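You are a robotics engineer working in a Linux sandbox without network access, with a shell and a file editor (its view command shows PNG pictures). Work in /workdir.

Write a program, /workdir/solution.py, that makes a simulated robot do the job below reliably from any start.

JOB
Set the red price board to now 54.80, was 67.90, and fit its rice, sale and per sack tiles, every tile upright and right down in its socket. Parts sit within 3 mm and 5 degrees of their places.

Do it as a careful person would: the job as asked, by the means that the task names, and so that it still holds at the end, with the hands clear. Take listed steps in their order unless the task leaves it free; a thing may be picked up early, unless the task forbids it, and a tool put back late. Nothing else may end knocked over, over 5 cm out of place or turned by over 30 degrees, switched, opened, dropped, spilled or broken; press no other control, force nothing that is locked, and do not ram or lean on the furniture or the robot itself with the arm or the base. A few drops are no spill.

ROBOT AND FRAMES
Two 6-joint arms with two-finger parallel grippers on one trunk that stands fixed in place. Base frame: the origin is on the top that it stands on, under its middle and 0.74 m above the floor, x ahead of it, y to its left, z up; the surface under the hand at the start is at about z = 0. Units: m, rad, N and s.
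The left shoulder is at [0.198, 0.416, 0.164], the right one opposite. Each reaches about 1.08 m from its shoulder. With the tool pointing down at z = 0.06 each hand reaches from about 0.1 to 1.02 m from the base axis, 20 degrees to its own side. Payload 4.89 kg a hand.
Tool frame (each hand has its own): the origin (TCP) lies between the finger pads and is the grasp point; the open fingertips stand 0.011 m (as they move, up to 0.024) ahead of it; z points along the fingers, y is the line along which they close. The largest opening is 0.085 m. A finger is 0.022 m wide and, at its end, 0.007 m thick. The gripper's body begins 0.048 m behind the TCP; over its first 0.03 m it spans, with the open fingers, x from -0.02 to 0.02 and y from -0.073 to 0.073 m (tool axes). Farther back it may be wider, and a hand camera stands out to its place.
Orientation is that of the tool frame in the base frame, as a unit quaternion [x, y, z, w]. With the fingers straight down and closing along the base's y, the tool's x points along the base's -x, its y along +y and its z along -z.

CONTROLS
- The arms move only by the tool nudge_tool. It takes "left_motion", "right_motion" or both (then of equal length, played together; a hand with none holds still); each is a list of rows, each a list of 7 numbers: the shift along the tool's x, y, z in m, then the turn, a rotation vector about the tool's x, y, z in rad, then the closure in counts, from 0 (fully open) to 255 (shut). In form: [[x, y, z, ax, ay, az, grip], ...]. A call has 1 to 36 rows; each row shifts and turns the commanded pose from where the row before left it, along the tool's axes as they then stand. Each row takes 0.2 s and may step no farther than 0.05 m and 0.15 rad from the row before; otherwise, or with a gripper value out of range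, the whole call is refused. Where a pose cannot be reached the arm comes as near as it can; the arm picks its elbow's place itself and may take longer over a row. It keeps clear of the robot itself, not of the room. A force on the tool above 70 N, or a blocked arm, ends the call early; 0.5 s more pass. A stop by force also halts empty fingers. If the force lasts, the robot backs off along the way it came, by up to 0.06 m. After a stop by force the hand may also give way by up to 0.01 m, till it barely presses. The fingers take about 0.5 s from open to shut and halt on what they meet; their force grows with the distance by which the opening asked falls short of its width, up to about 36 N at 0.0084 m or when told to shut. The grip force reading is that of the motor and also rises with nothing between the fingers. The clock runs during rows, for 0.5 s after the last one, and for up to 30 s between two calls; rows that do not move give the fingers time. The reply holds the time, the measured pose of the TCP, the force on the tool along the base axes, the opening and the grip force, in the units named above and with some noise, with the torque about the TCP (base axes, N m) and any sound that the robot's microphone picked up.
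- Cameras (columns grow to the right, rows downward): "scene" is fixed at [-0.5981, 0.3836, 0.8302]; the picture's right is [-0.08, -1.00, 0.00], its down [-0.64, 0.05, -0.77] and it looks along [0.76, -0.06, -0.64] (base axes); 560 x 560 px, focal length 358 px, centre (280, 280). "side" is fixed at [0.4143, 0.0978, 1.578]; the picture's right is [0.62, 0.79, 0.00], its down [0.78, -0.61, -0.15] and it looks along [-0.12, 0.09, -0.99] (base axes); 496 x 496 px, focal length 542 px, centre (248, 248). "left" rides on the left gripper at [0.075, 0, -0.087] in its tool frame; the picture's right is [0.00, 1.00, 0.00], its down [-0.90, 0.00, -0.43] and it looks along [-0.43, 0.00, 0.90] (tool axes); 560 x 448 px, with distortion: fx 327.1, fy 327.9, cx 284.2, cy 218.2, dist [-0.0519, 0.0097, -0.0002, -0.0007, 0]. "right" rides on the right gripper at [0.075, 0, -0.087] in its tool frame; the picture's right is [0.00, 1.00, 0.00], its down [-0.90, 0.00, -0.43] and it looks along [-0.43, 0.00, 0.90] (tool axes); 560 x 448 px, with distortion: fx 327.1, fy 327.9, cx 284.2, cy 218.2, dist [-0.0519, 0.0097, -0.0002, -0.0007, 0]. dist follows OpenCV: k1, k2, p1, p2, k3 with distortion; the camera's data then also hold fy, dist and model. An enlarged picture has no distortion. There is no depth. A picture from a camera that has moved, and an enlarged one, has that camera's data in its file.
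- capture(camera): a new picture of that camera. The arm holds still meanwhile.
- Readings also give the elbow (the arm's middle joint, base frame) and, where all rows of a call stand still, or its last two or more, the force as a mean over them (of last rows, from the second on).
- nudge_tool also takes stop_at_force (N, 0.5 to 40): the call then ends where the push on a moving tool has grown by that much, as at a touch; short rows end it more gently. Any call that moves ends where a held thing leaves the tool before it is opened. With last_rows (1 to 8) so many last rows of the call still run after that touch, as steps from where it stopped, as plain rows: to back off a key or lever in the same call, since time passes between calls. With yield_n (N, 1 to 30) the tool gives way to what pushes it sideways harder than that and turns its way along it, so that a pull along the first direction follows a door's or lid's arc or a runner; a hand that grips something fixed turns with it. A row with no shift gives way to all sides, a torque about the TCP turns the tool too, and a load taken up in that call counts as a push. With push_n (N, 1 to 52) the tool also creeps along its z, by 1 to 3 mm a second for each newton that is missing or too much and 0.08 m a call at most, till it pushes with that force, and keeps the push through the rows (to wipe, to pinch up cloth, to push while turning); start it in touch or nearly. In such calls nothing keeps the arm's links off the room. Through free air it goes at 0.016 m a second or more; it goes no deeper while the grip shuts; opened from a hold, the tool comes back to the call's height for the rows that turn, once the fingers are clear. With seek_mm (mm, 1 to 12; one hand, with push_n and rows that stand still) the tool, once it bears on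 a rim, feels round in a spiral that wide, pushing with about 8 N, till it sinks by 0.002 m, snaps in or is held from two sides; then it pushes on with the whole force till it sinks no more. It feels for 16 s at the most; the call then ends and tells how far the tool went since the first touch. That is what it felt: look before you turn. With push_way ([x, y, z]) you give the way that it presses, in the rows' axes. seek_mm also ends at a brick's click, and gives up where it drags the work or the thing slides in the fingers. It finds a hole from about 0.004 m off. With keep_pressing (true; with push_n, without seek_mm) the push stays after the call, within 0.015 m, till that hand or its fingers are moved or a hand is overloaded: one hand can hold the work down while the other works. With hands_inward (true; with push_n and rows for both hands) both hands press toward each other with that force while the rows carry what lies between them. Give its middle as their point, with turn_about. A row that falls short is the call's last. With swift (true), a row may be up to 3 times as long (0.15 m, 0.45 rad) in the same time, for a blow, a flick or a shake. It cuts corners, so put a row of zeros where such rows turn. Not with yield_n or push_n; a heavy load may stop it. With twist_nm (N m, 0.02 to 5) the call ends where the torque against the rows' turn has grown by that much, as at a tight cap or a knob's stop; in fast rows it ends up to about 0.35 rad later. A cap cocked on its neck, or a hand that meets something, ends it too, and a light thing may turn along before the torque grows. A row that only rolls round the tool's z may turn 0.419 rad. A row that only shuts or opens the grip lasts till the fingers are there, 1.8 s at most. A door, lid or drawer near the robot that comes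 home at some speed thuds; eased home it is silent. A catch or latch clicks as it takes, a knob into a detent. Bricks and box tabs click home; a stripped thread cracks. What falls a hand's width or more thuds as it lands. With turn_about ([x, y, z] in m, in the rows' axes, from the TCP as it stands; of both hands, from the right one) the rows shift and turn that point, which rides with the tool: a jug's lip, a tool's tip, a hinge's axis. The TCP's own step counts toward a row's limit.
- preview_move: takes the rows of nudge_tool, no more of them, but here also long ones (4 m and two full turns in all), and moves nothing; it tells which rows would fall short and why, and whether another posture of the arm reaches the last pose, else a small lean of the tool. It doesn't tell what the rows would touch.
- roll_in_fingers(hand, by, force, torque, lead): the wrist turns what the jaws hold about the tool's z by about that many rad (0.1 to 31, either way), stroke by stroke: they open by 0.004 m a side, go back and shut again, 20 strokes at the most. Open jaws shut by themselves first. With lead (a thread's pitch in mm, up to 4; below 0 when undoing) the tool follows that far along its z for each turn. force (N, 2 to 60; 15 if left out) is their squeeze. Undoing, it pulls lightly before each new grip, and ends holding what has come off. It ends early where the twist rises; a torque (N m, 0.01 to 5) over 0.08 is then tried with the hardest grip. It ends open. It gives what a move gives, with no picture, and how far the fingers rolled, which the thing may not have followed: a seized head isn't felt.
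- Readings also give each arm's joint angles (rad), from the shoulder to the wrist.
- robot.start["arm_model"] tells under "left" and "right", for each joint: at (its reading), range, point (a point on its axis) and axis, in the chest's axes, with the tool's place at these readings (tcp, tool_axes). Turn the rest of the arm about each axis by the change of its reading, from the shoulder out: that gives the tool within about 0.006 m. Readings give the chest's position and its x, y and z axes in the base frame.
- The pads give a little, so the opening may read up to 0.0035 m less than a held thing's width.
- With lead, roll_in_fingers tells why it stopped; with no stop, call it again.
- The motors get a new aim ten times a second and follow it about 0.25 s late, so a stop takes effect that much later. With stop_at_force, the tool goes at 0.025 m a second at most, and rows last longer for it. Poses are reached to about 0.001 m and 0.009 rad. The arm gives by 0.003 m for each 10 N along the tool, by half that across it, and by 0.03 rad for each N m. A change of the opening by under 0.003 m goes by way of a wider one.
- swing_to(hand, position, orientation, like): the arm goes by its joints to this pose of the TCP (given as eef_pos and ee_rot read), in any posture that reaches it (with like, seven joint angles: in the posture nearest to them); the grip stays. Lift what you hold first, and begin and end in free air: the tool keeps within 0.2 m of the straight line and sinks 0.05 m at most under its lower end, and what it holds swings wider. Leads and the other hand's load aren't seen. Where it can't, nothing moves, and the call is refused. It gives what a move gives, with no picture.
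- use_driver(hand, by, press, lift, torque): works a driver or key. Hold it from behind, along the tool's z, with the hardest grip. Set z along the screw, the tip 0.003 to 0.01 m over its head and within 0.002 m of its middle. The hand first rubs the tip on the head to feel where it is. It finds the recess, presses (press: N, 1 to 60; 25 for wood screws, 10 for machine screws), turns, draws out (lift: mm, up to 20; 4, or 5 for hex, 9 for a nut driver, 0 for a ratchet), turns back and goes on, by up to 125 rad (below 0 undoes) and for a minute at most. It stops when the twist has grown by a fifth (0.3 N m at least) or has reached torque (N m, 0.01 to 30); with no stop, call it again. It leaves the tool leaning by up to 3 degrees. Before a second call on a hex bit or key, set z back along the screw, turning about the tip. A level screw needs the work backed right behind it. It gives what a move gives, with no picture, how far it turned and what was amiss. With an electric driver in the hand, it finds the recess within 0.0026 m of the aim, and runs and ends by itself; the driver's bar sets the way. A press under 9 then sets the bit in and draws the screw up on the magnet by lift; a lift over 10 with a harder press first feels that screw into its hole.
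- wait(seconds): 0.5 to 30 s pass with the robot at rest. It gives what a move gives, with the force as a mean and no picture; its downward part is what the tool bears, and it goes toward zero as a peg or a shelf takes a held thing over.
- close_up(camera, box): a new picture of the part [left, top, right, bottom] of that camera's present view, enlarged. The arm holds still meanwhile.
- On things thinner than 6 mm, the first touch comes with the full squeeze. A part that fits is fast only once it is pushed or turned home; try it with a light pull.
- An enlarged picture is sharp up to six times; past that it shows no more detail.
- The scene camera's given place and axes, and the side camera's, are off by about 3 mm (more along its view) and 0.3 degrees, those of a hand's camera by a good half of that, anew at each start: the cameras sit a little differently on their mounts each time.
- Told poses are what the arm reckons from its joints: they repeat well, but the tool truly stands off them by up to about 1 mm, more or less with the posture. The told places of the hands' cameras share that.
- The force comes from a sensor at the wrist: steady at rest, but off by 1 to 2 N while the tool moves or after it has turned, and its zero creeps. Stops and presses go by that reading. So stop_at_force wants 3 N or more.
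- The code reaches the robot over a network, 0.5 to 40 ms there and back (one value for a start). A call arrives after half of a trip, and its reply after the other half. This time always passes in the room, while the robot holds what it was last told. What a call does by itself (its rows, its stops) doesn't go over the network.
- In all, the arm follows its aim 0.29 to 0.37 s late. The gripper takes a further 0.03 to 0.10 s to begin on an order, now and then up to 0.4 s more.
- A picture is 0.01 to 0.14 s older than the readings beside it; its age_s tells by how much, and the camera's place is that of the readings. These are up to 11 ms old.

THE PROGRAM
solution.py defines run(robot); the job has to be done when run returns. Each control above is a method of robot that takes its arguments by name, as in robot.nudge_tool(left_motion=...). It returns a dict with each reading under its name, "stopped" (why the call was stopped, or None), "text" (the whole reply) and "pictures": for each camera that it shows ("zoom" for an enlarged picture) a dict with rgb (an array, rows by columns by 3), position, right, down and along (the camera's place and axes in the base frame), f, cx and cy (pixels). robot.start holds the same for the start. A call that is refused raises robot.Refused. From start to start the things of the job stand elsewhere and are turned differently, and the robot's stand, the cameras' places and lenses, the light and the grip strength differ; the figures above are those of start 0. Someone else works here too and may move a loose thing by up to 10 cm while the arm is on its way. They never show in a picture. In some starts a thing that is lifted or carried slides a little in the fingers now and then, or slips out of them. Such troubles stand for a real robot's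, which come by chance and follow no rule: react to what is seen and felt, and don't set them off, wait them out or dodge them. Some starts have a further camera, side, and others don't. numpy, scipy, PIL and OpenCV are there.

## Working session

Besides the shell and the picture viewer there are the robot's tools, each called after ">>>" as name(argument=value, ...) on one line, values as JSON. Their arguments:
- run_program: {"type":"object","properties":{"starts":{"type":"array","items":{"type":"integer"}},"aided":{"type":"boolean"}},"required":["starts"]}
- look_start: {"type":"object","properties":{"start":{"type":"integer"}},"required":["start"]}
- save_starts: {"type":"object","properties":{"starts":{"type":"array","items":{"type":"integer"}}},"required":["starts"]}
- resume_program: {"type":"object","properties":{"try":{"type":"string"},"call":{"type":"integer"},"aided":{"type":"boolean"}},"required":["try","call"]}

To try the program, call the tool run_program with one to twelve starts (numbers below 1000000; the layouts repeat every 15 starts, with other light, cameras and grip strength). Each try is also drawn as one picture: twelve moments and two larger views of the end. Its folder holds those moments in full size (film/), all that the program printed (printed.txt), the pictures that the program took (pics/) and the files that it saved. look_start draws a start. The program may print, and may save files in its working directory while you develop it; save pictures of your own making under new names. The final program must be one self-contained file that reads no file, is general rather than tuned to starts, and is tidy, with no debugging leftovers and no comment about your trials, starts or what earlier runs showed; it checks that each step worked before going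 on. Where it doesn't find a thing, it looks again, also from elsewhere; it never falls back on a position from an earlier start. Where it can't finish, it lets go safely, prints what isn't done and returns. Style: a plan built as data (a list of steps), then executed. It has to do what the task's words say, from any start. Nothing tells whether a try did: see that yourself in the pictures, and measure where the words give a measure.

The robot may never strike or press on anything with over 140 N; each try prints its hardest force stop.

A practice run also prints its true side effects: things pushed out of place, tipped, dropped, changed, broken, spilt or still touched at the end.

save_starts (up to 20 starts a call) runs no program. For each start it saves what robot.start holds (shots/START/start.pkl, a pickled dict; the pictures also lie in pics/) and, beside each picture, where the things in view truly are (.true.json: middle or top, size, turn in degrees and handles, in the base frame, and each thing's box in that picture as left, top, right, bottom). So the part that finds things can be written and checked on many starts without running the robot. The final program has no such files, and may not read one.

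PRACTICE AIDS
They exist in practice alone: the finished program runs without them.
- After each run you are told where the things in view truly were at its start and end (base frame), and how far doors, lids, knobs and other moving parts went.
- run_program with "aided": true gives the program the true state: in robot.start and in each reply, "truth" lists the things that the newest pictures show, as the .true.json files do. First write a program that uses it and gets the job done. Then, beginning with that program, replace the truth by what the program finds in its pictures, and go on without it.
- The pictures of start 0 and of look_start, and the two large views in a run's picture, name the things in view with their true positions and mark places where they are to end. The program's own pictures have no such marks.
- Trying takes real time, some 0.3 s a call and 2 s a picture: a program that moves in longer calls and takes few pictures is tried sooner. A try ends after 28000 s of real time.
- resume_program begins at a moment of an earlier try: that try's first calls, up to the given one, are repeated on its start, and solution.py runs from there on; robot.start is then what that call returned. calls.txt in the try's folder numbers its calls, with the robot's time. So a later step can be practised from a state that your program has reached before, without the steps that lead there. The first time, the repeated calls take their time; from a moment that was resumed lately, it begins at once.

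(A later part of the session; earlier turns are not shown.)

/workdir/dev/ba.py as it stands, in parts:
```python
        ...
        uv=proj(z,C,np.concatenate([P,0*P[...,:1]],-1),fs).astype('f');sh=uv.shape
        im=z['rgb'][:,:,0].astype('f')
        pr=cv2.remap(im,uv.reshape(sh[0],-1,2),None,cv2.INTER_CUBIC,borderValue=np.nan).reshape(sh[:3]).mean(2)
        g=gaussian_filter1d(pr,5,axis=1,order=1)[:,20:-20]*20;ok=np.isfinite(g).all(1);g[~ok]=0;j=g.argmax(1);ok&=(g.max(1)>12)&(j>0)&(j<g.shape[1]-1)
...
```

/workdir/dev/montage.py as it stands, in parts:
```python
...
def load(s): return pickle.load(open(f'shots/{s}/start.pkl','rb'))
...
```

```bash
cd /workdir; python3 - <<'E'
s=open('dev/ba.py').read()
s=s.replace("""im=z['rgb'][:,:,0].astype('f')
        pr=cv2.remap(im,uv.reshape(sh[0],-1,2),None,cv2.INTER_CUBIC,borderValue=np.nan).reshape(sh[:3]).mean(2)""","""im=z['rgb'].astype('f')
        pr=cv2.remap(im,uv.reshape(sh[0],-1,2),None,cv2.INTER_CUBIC,borderValue=[np.nan]*3).reshape(sh[:3]+(3,)).mean(2)
        pr=np.where((K==0)[:,None],pr@[1,-1,0],pr@eval(sys.argv[1]))""")
open('dev/ba.py','w').write(s)
E
python3 dev/ba.py "[1,0,0]" | tail -38 | head -16;python3 dev/ba.py "[.5,1,.2]" | tail -38 | head -35
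```

```text
1.5 [(0.1), (0.1), (0.05), (0.05), (0.1), (0.1), (0.1), (0.05), (0.05), (0.1), (0.05), (0.05), (0.05), (0.1)]
[[ -0.    -0.   280.   210.01]
 [-54.93  72.92 141.28  35.35]
 [ 94.96  72.92  43.56  43.49]
 [-69.85  -0.01  41.45  57.53]
 [-14.01  -0.02  41.36  57.53]
 [ 51.99  -0.03  41.42  57.49]
 [107.97  -0.03  41.64  57.69]
 [-76.   -71.97  29.24  41.59]
 [-31.89 -72.    29.11  41.5 ]
 [ 21.9  -72.13  28.81  41.14]
 [ 66.05 -72.2   29.15  41.32]
 [110.99 -72.27  33.43  29.1 ]]
[291.57 400.05  58.18]
19.985348883456563
[-0.05  1.54 -0.37 -0.26  1.48  0.46  0.26  1.89  1.03  3.77  2.05 -0.01  0.4 ]
1.5 [(0.1), (0.1), (0.05), (0.1), (0.1), (0.1), (0.1), (0.05), (0.1), (0.1), (0.1), (0.05), (0.1), (0.1)]
[[ -0.     0.   280.   209.99]
 [-54.89  72.92 141.34  35.4 ]
 [ 94.95  72.92  43.65  43.56]
 [-69.82   0.    41.51  57.61]
 [-13.99   0.    41.45  57.62]
 [ 51.99  -0.    41.52  57.59]
 [107.95  -0.01  41.73  57.77]
 [-75.98 -71.93  29.29  41.69]
 [-31.87 -71.97  29.17  41.58]
 [ 21.89 -72.13  28.79  41.15]
 [ 66.05 -72.19  29.22  41.34]
 [110.97 -72.28  33.53  29.1 ]]
[291.57 400.05  58.1 ]
19.975954291611508
[-0.05  1.51 -0.44 -0.42  1.3  -0.14  0.31  1.88  1.13  3.77  1.74  0.58  0.28]
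[[-0.09  0.38 -0.03  1.09 -0.39  0.46]
 [-0.24  0.39  0.02  0.    0.14  0.61]
 [ 0.39 -0.19 -0.17 -0.59 -1.15  0.41]
 [ 0.02  0.15  0.03  0.22  0.05 -0.45]
 [-0.18 -0.46 -0.26 -1.08  0.87  0.19]
 [ 0.29 -0.14 -0.12 -0.48 -1.29 -0.17]
 [ 0.11  0.05 -0.01  0.74 -0.48 -0.1 ]
 [-0.58 -0.19 -0.27 -1.14  1.46  0.15]
 [-0.2  -0.09 -0.1   0.63  0.89  0.04]
 [ 0.02 -0.03  0.35  1.12  0.29 -0.3 ]
 [ 0.22 -0.21  0.04  0.06 -0.3  -0.58]
 [ 0.1  -0.09  0.25 -0.03 -0.46 -0.17]
 [ 0.14  0.23  0.28  0.01 -0.25 -0.17]
 [-0.06  0.22 -0.01 -0.54  0.73  0.09]]
depth 0.1 6.9
depth 0.1 6.0
depth 0.1 6.6
depth 0.1 6.8
(445, 560, 3) 617.3 284.1 337.6
```

View /workdir/view/a.png

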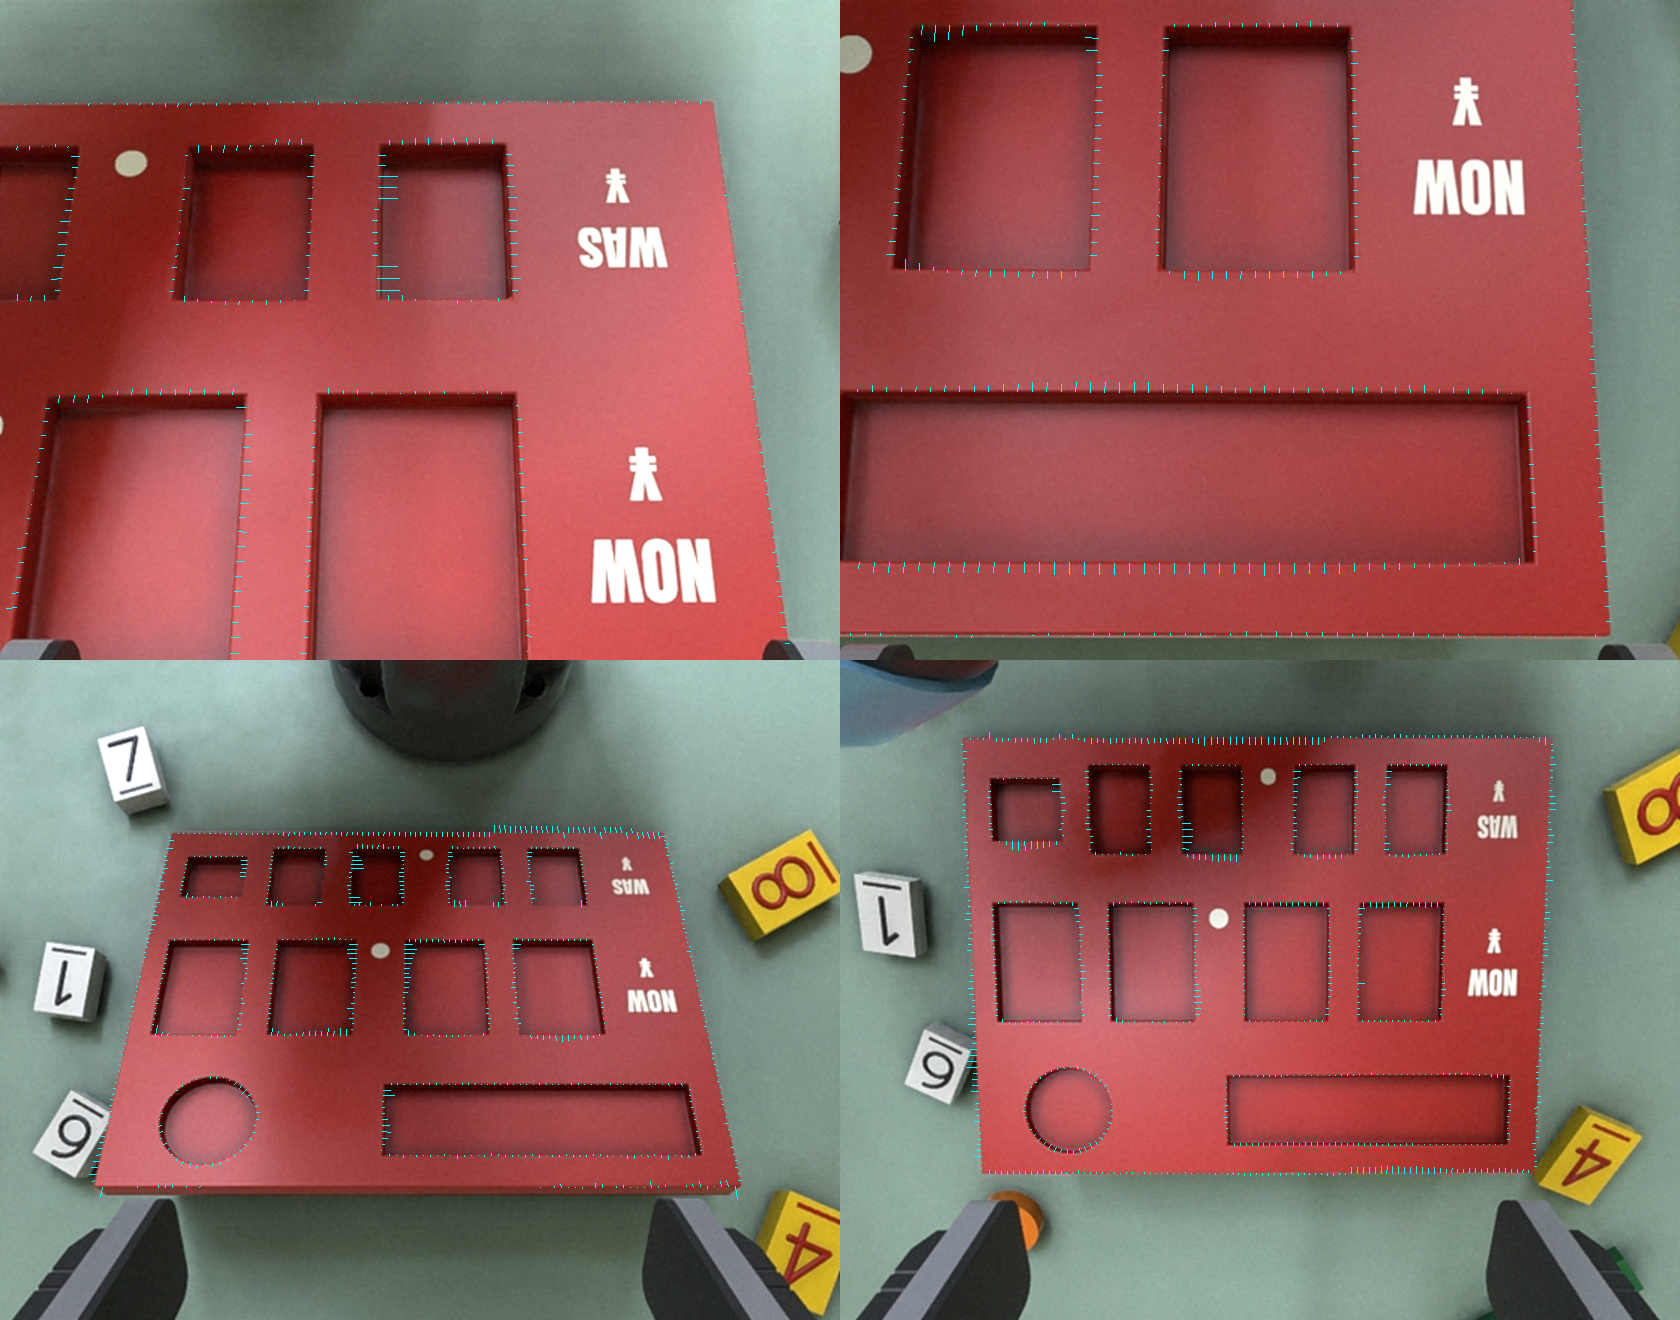

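```bash
cd /workdir; cat > dev/glyphs.py <<'E'
import pickle,numpy as np,cv2
from scipy.spatial.transform import Rotation as Rot
from scipy.optimize import least_squares
np.set_printoptions(linewidth=200,suppress=True,precision=2)
def fr(v):
    T=np.eye(4);T[:3,:3]=Rot.from_rotvec(v[3:]).as_matrix();T[:3,3]=v[:3];return T
M=pickle.load(open('/tmp/ba.pkl','rb'))[2]
out={};ims=[]
for n,(t,r) in pickle.load(open('runs/005_start11/tiles.pkl','rb')).items():
    z=r['pictures']['zoom'];C=np.eye(4);C[:3,:3]=Rot.from_matrix(np.c_[z['right'],z['down'],z['along']]).as_matrix();C[:3,3]=z['position']*1e3;C=C@M
    w,h=(40,56) if 'large' in n else (28,40) if 'small' in n else (140,34) if 'rice' in n else (42,42) if 'sale' in n else (32,28)
    T=fr([t['centre'][0]*1e3,t['centre'][1]*1e3,16,0,0,np.radians(t['yaw'])])
    def rect(T,m=5,dz=0):
        X,Y=np.meshgrid(np.arange(-w/2-m,w/2+m-.01,.1)+.05,np.arange(h/2+m,-h/2-m+.01,-.1)-.05);P=np.stack([X,Y,0*X+dz],-1)@T[:3,:3].T+T[:3,3]
        D=(P-C[:3,3])@C[:3,:3];uv=D[...,:2]/D[...,2:]*z['f']+[z['cx']-.5,z['cy']-.5]
        return cv2.remap(z['rgb'],uv.astype('f'),None,cv2.INTER_CUBIC),X,Y
    for it in range(2):
        im,X,Y=rect(T);f=im.astype('f');body=np.median(f[(abs(X)<w/2-2)&(abs(Y)<h/2-2)&(np.hypot(X,Y)<max(w,h)/2-2)],axis=0)
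        m=(np.linalg.norm(f-body,axis=2)<0.5*np.linalg.norm(body-np.array([62,78,70]))).astype('u1')
        m=cv2.morphologyEx(m,cv2.MORPH_OPEN,np.ones((7,7)))
        c=max(cv2.findContours(m,0,1)[0],key=cv2.contourArea)[:,0];P=np.c_[X[c[:,1],c[:,0]],Y[c[:,1],c[:,0]]]
        def res(x):
            Q=(P-x[:2])@fr([0,0,0,0,0,x[2]])[:2,:2]
            return np.hypot(*Q.T)-21-x[3] if 'sale' in n else np.maximum(abs(Q[:,0])-w/2-x[3],abs(Q[:,1])-h/2-x[4])
        x=least_squares(res,np.zeros(5),loss='cauchy',f_scale=.2).x
        if 'sale' in n: x[2]=0
        if it==0: print(n,x[:2],np.degrees(x[2]).round(1),x[3:],body)
        T=T@fr([*x[:2],0,0,0,x[2]])
    im,X,Y=rect(T,0);im2=rect(T,0,1.2 if 'large' in n else .8)[0];out[n]=(im,im2,X,Y,body)
pickle.dump(out,open('/tmp/faces.pkl','wb'))
names='zero one two three four five six seven eight nine'.split()
for d in names:
    n=f'large {d} tile' if f'large {d} tile' in out else f'small {d} tile'
    im=cv2.resize(cv2.convertScaleAbs(out[n][1],alpha=1.6),(320,448))
    for k in range(-20,21,5): cv2.line(im,(160+k*8,0),(160+k*8,448),(0,0,255) if k==0 else (90,160,255))
    for k in range(-25,26,5): cv2.line(im,(0,224+k*8),(320,224+k*8),(0,0,255) if k==0 else (90,160,255))
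    ims.append(im)
cv2.imwrite('view/a.png',np.vstack([np.hstack(ims[:5]),np.hstack(ims[5:])])[:,:,::-1])
E
python3 dev/glyphs.py
```

```text
large three tile [-0.5   1.05] 0.0 [-0.05 -0.01] [132. 112.  28.]
large six tile [-0.23  1.19] -0.1 [-0.03  0.03] [142. 120.  32.]
large zero tile [-0.34 -1.77] 0.2 [-0.04 -0.09] [135. 114.  28.]
large five tile [0.16 0.98] 0.4 [0. 0.] [154. 130.  33.]
large eight tile [-1.06 -0.13] 0.2 [-0.19 -0.04] [133. 113.  32.]
large four tile [-0.54  0.89] -0.5 [-0.06 -0.04] [125. 106.  27.]
rice name tile [0.27 1.36] -0.6 [ 0.19 -0.  ] [26. 59. 37.]
round sale tile [1.66 0.03] 0.0 [0.04 0.  ] [123.  68.  28.]
small six tile [-0.51  1.22] 0.3 [-0.07 -0.05] [136. 138. 140.]
small one tile [-0.08  1.2 ] 0.0 [-0.07 -0.05] [133. 135. 136.]
per sack tile [0.95 1.21] -0.0 [-0.1  -0.11] [27. 48. 90.]
small zero tile [-1.39  0.03] -0.4 [-0.09 -0.09] [125. 127. 127.]
small two tile [0.61 1.09] -0.0 [-0.05 -0.04] [134. 136. 136.]
small seven tile [-0.03 -0.88] -0.2 [-0.05 -0.04] [141. 144. 147.]
small nine tile [-0.98  0.44] -0.2 [-0.06 -0.04] [146. 148. 151.]
```

View /workdir/view/a.png

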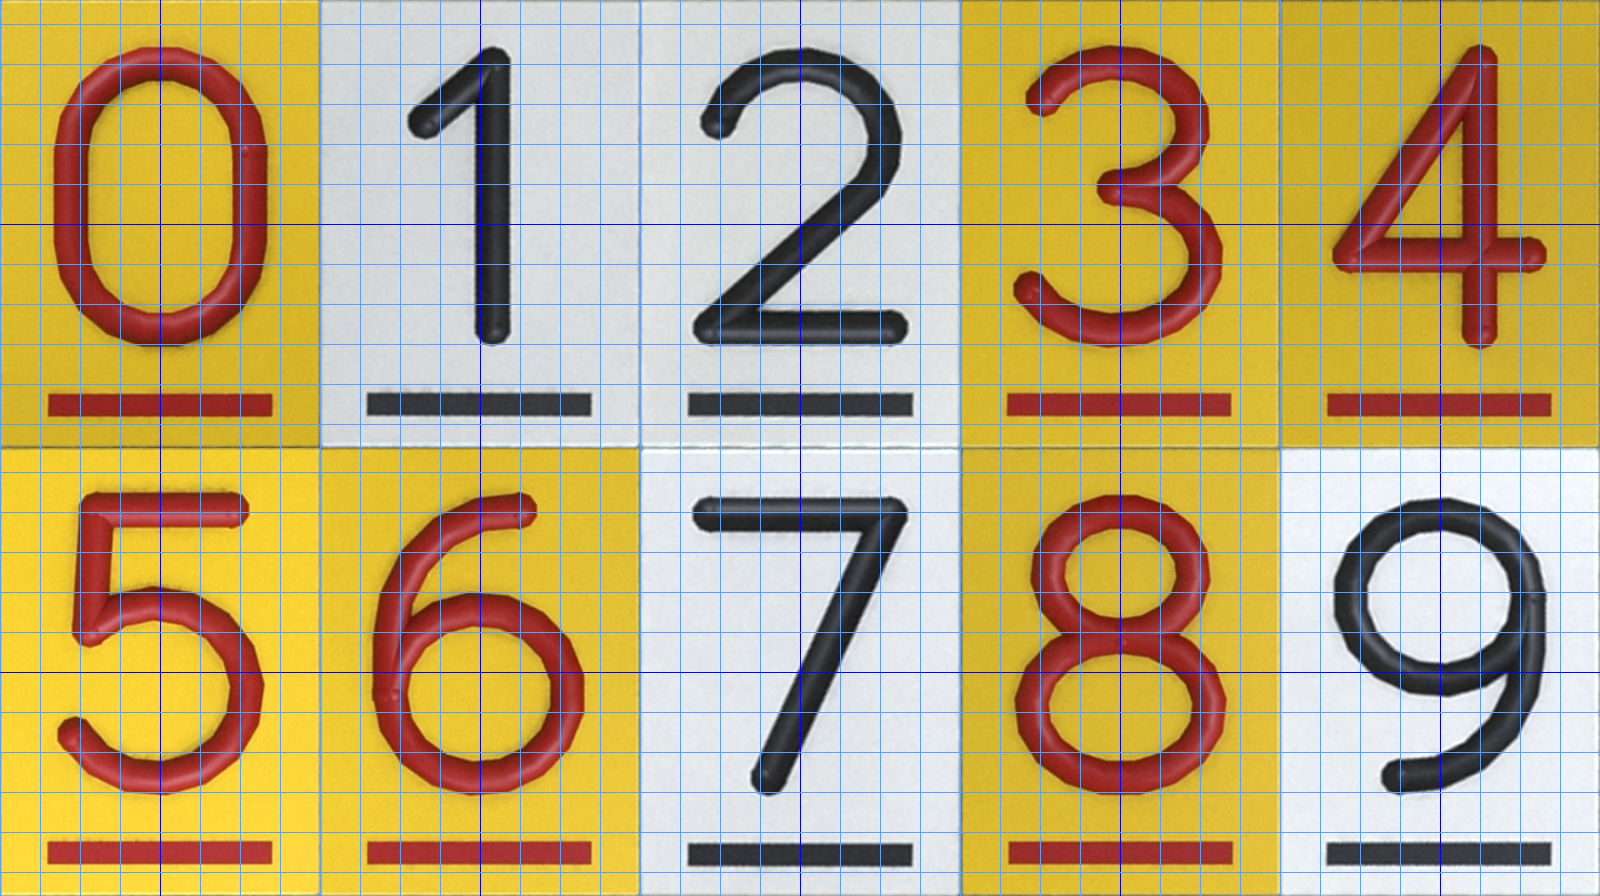

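```bash
cd /workdir; cat > /tmp/r.py <<'E'
import pickle,numpy as np,cv2
F=pickle.load(open('/tmp/faces.pkl','rb'));txt=''
for n,name,cell in (('round sale tile','SALE',0.5),('per sack tile','SACK',1.0),('rice name tile','RICE',1.4)):
    im,_,X,Y,body=F[n];g=im[:,:,1 if name!='RICE' else 0].astype('f');lo=np.median(g);hi=np.percentile(g,97);ink=np.clip((g-lo)/(hi-lo),0,1)
    if name=='SALE':
        ink[np.hypot(X,Y)>19.5]=0
        rot=lambda a:cv2.warpAffine(ink,cv2.getRotationMatrix2D((209.5,209.5),a,1),(420,420))
        a=max(np.arange(-2,2,.05),key=lambda a:(np.diff(rot(a).sum(1))**2).sum()+(np.diff(rot(a).sum(0))**2).sum());print('angle',a);ink=rot(a)
    else: ink[(abs(X)>X.max()-1.5)|(abs(Y)>Y.max()-1.5)]=0
    hx=int(np.ceil(abs(X[ink>.5]).max()/cell));hy=int(np.ceil(abs(Y[ink>.5]).max()/cell));k=int(round(cell*10));cy,cx=ink.shape[0]//2,ink.shape[1]//2
    s=cv2.resize(ink[cy-hy*k:cy+hy*k,cx-hx*k:cx+hx*k],(2*hx,2*hy),interpolation=cv2.INTER_AREA)
    txt+=f'{name}_PRINT = """\n'+'\n'.join(''.join('.+#'[int(round(v*2))] for v in r) for r in s)+'\n"""\n'
open('dev/prints.txt','w').write(txt);print(txt)
E
python3 /tmp/r.py
```

```text
angle 1.7763568394002505e-15
SALE_PRINT = """
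.....++++...............................................
..+#######+......+#########....#####+.......###########.
.+#########+.....##########....#####+.......###########.
.###########+....##########....#####+.......###########.
+############....##########....#####+.......###########.
+############....##########....#####+.......###########.
#####+.+#####+..+##########+...#####+.......######+++++.
#####+..#####+..+####+#####+...#####+.......#####+......
######..#####+..+####++####+...#####+.......#####+......
+#####+.........+####++####+...#####+.......#####+......
+######+........+####++####+...#####+.......#####+......
.#######+.......+####++####+...#####+.......#####++++++.
.+#######+......#####++#####...#####+.......###########.
..+#######+.....#####++#####...#####+.......###########.
...+#######+....#####.+#####...#####+.......###########.
....+#######+...#####..#####...#####+.......###########.
.....+#######..+#####..#####...#####+.......##########+.
......+######+.+#####..#####+..#####+.......#####+......
#####+.+#####+.+#####..#####+..#####+.......#####+......
#####+..#####+.+#####++#####+..#####+.......#####+......
#####+..#####+.+############+..#####+.......#####+......
#####+..#####+.+############+..#####+.......#####+......
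#####+..#####+.#############+..#####+.......#####+......
######++#####+.##############..#####+.......######++++++
+############..#####+..+#####..###########..###########+
.###########+..#####...+#####..###########..###########+
.+##########+.+#####....#####..###########..###########+
..+########+..+#####....#####..###########..###########+
....++##++....++++++....+++++..+++++++++++..+++#+######+
........................................................
"""
SACK_PRINT = """
..................
...+##++##+###+...
...+#+#+#+.#+#+...
...+++#+#+.#+#+...
...+##++##+###+...
...+#+.+#..#+#+...
...++..+#..#+#+...
...++..+##+#+#+...
...++..++++++++...
..................
..................
..................
..+...............
.###.+##.+##++#+#.
+#+#++##.##+#+##+.
.##..#+#+#++#+##+.
.+##.#+#+#+..+##+.
.++#+#+#+#++#+##+.
+#+#+###+#++#+#+#.
.###+#+#++##++#+#.
..++.+.++.++.++.+.
..................
"""
RICE_PRINT = """
........................................................................................
......+#+.............#+................................................................
......+#+.........++..#+..+.............................................................
......+#+.........##..#+.+#+..........+####.##.+###+.####.....##.+###....+#+............
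......+#+.........+#+.#+.##...........+####+##+#####+####...+###+#####...+#+.++.+++++...
.+++++##+++++......##+#++#+...........+#++#+##+##+##+##.....+###+#++##...+#++#++#####...
.+###########+.....++.#+.+............+#++#+##+##.##+##......+##+#++##...+#+##++#++##...
.+++++###++++...++++++##+++++.........+####+##+##..++####....+##+#++##...+####.+#++##...
......+##.......#############+........+####.##+##...+####....+##+#++##...+###+.+#++##...
......###.......++++#####++++.........+#++#+##+##.##+##......+##+#++##...+####.+#++##...
.....+###+..........######............+#++#+##+##.##+##......+##+#++##...+#+##++##+##...
.....##.##.........##+##+#+...........+#++#+##+##+##+##++....+##+##+##...+#++#+.#####...
....+#+.+#+.......##+.##.##+..........+#++#+##++####+####....+##.####+...+#++##.+++##...
...+##...##......+#+..##..##+.........++++++++..+++..++++.....++..+++.....++.+++#+##+...
..+##+...+##+...+##...##...##+.................................................+####....
.+##+.....+##+...#....##....#+..........................................................
.##+.......+##........#+................................................................
..+.........++..........................................................................
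"""
```

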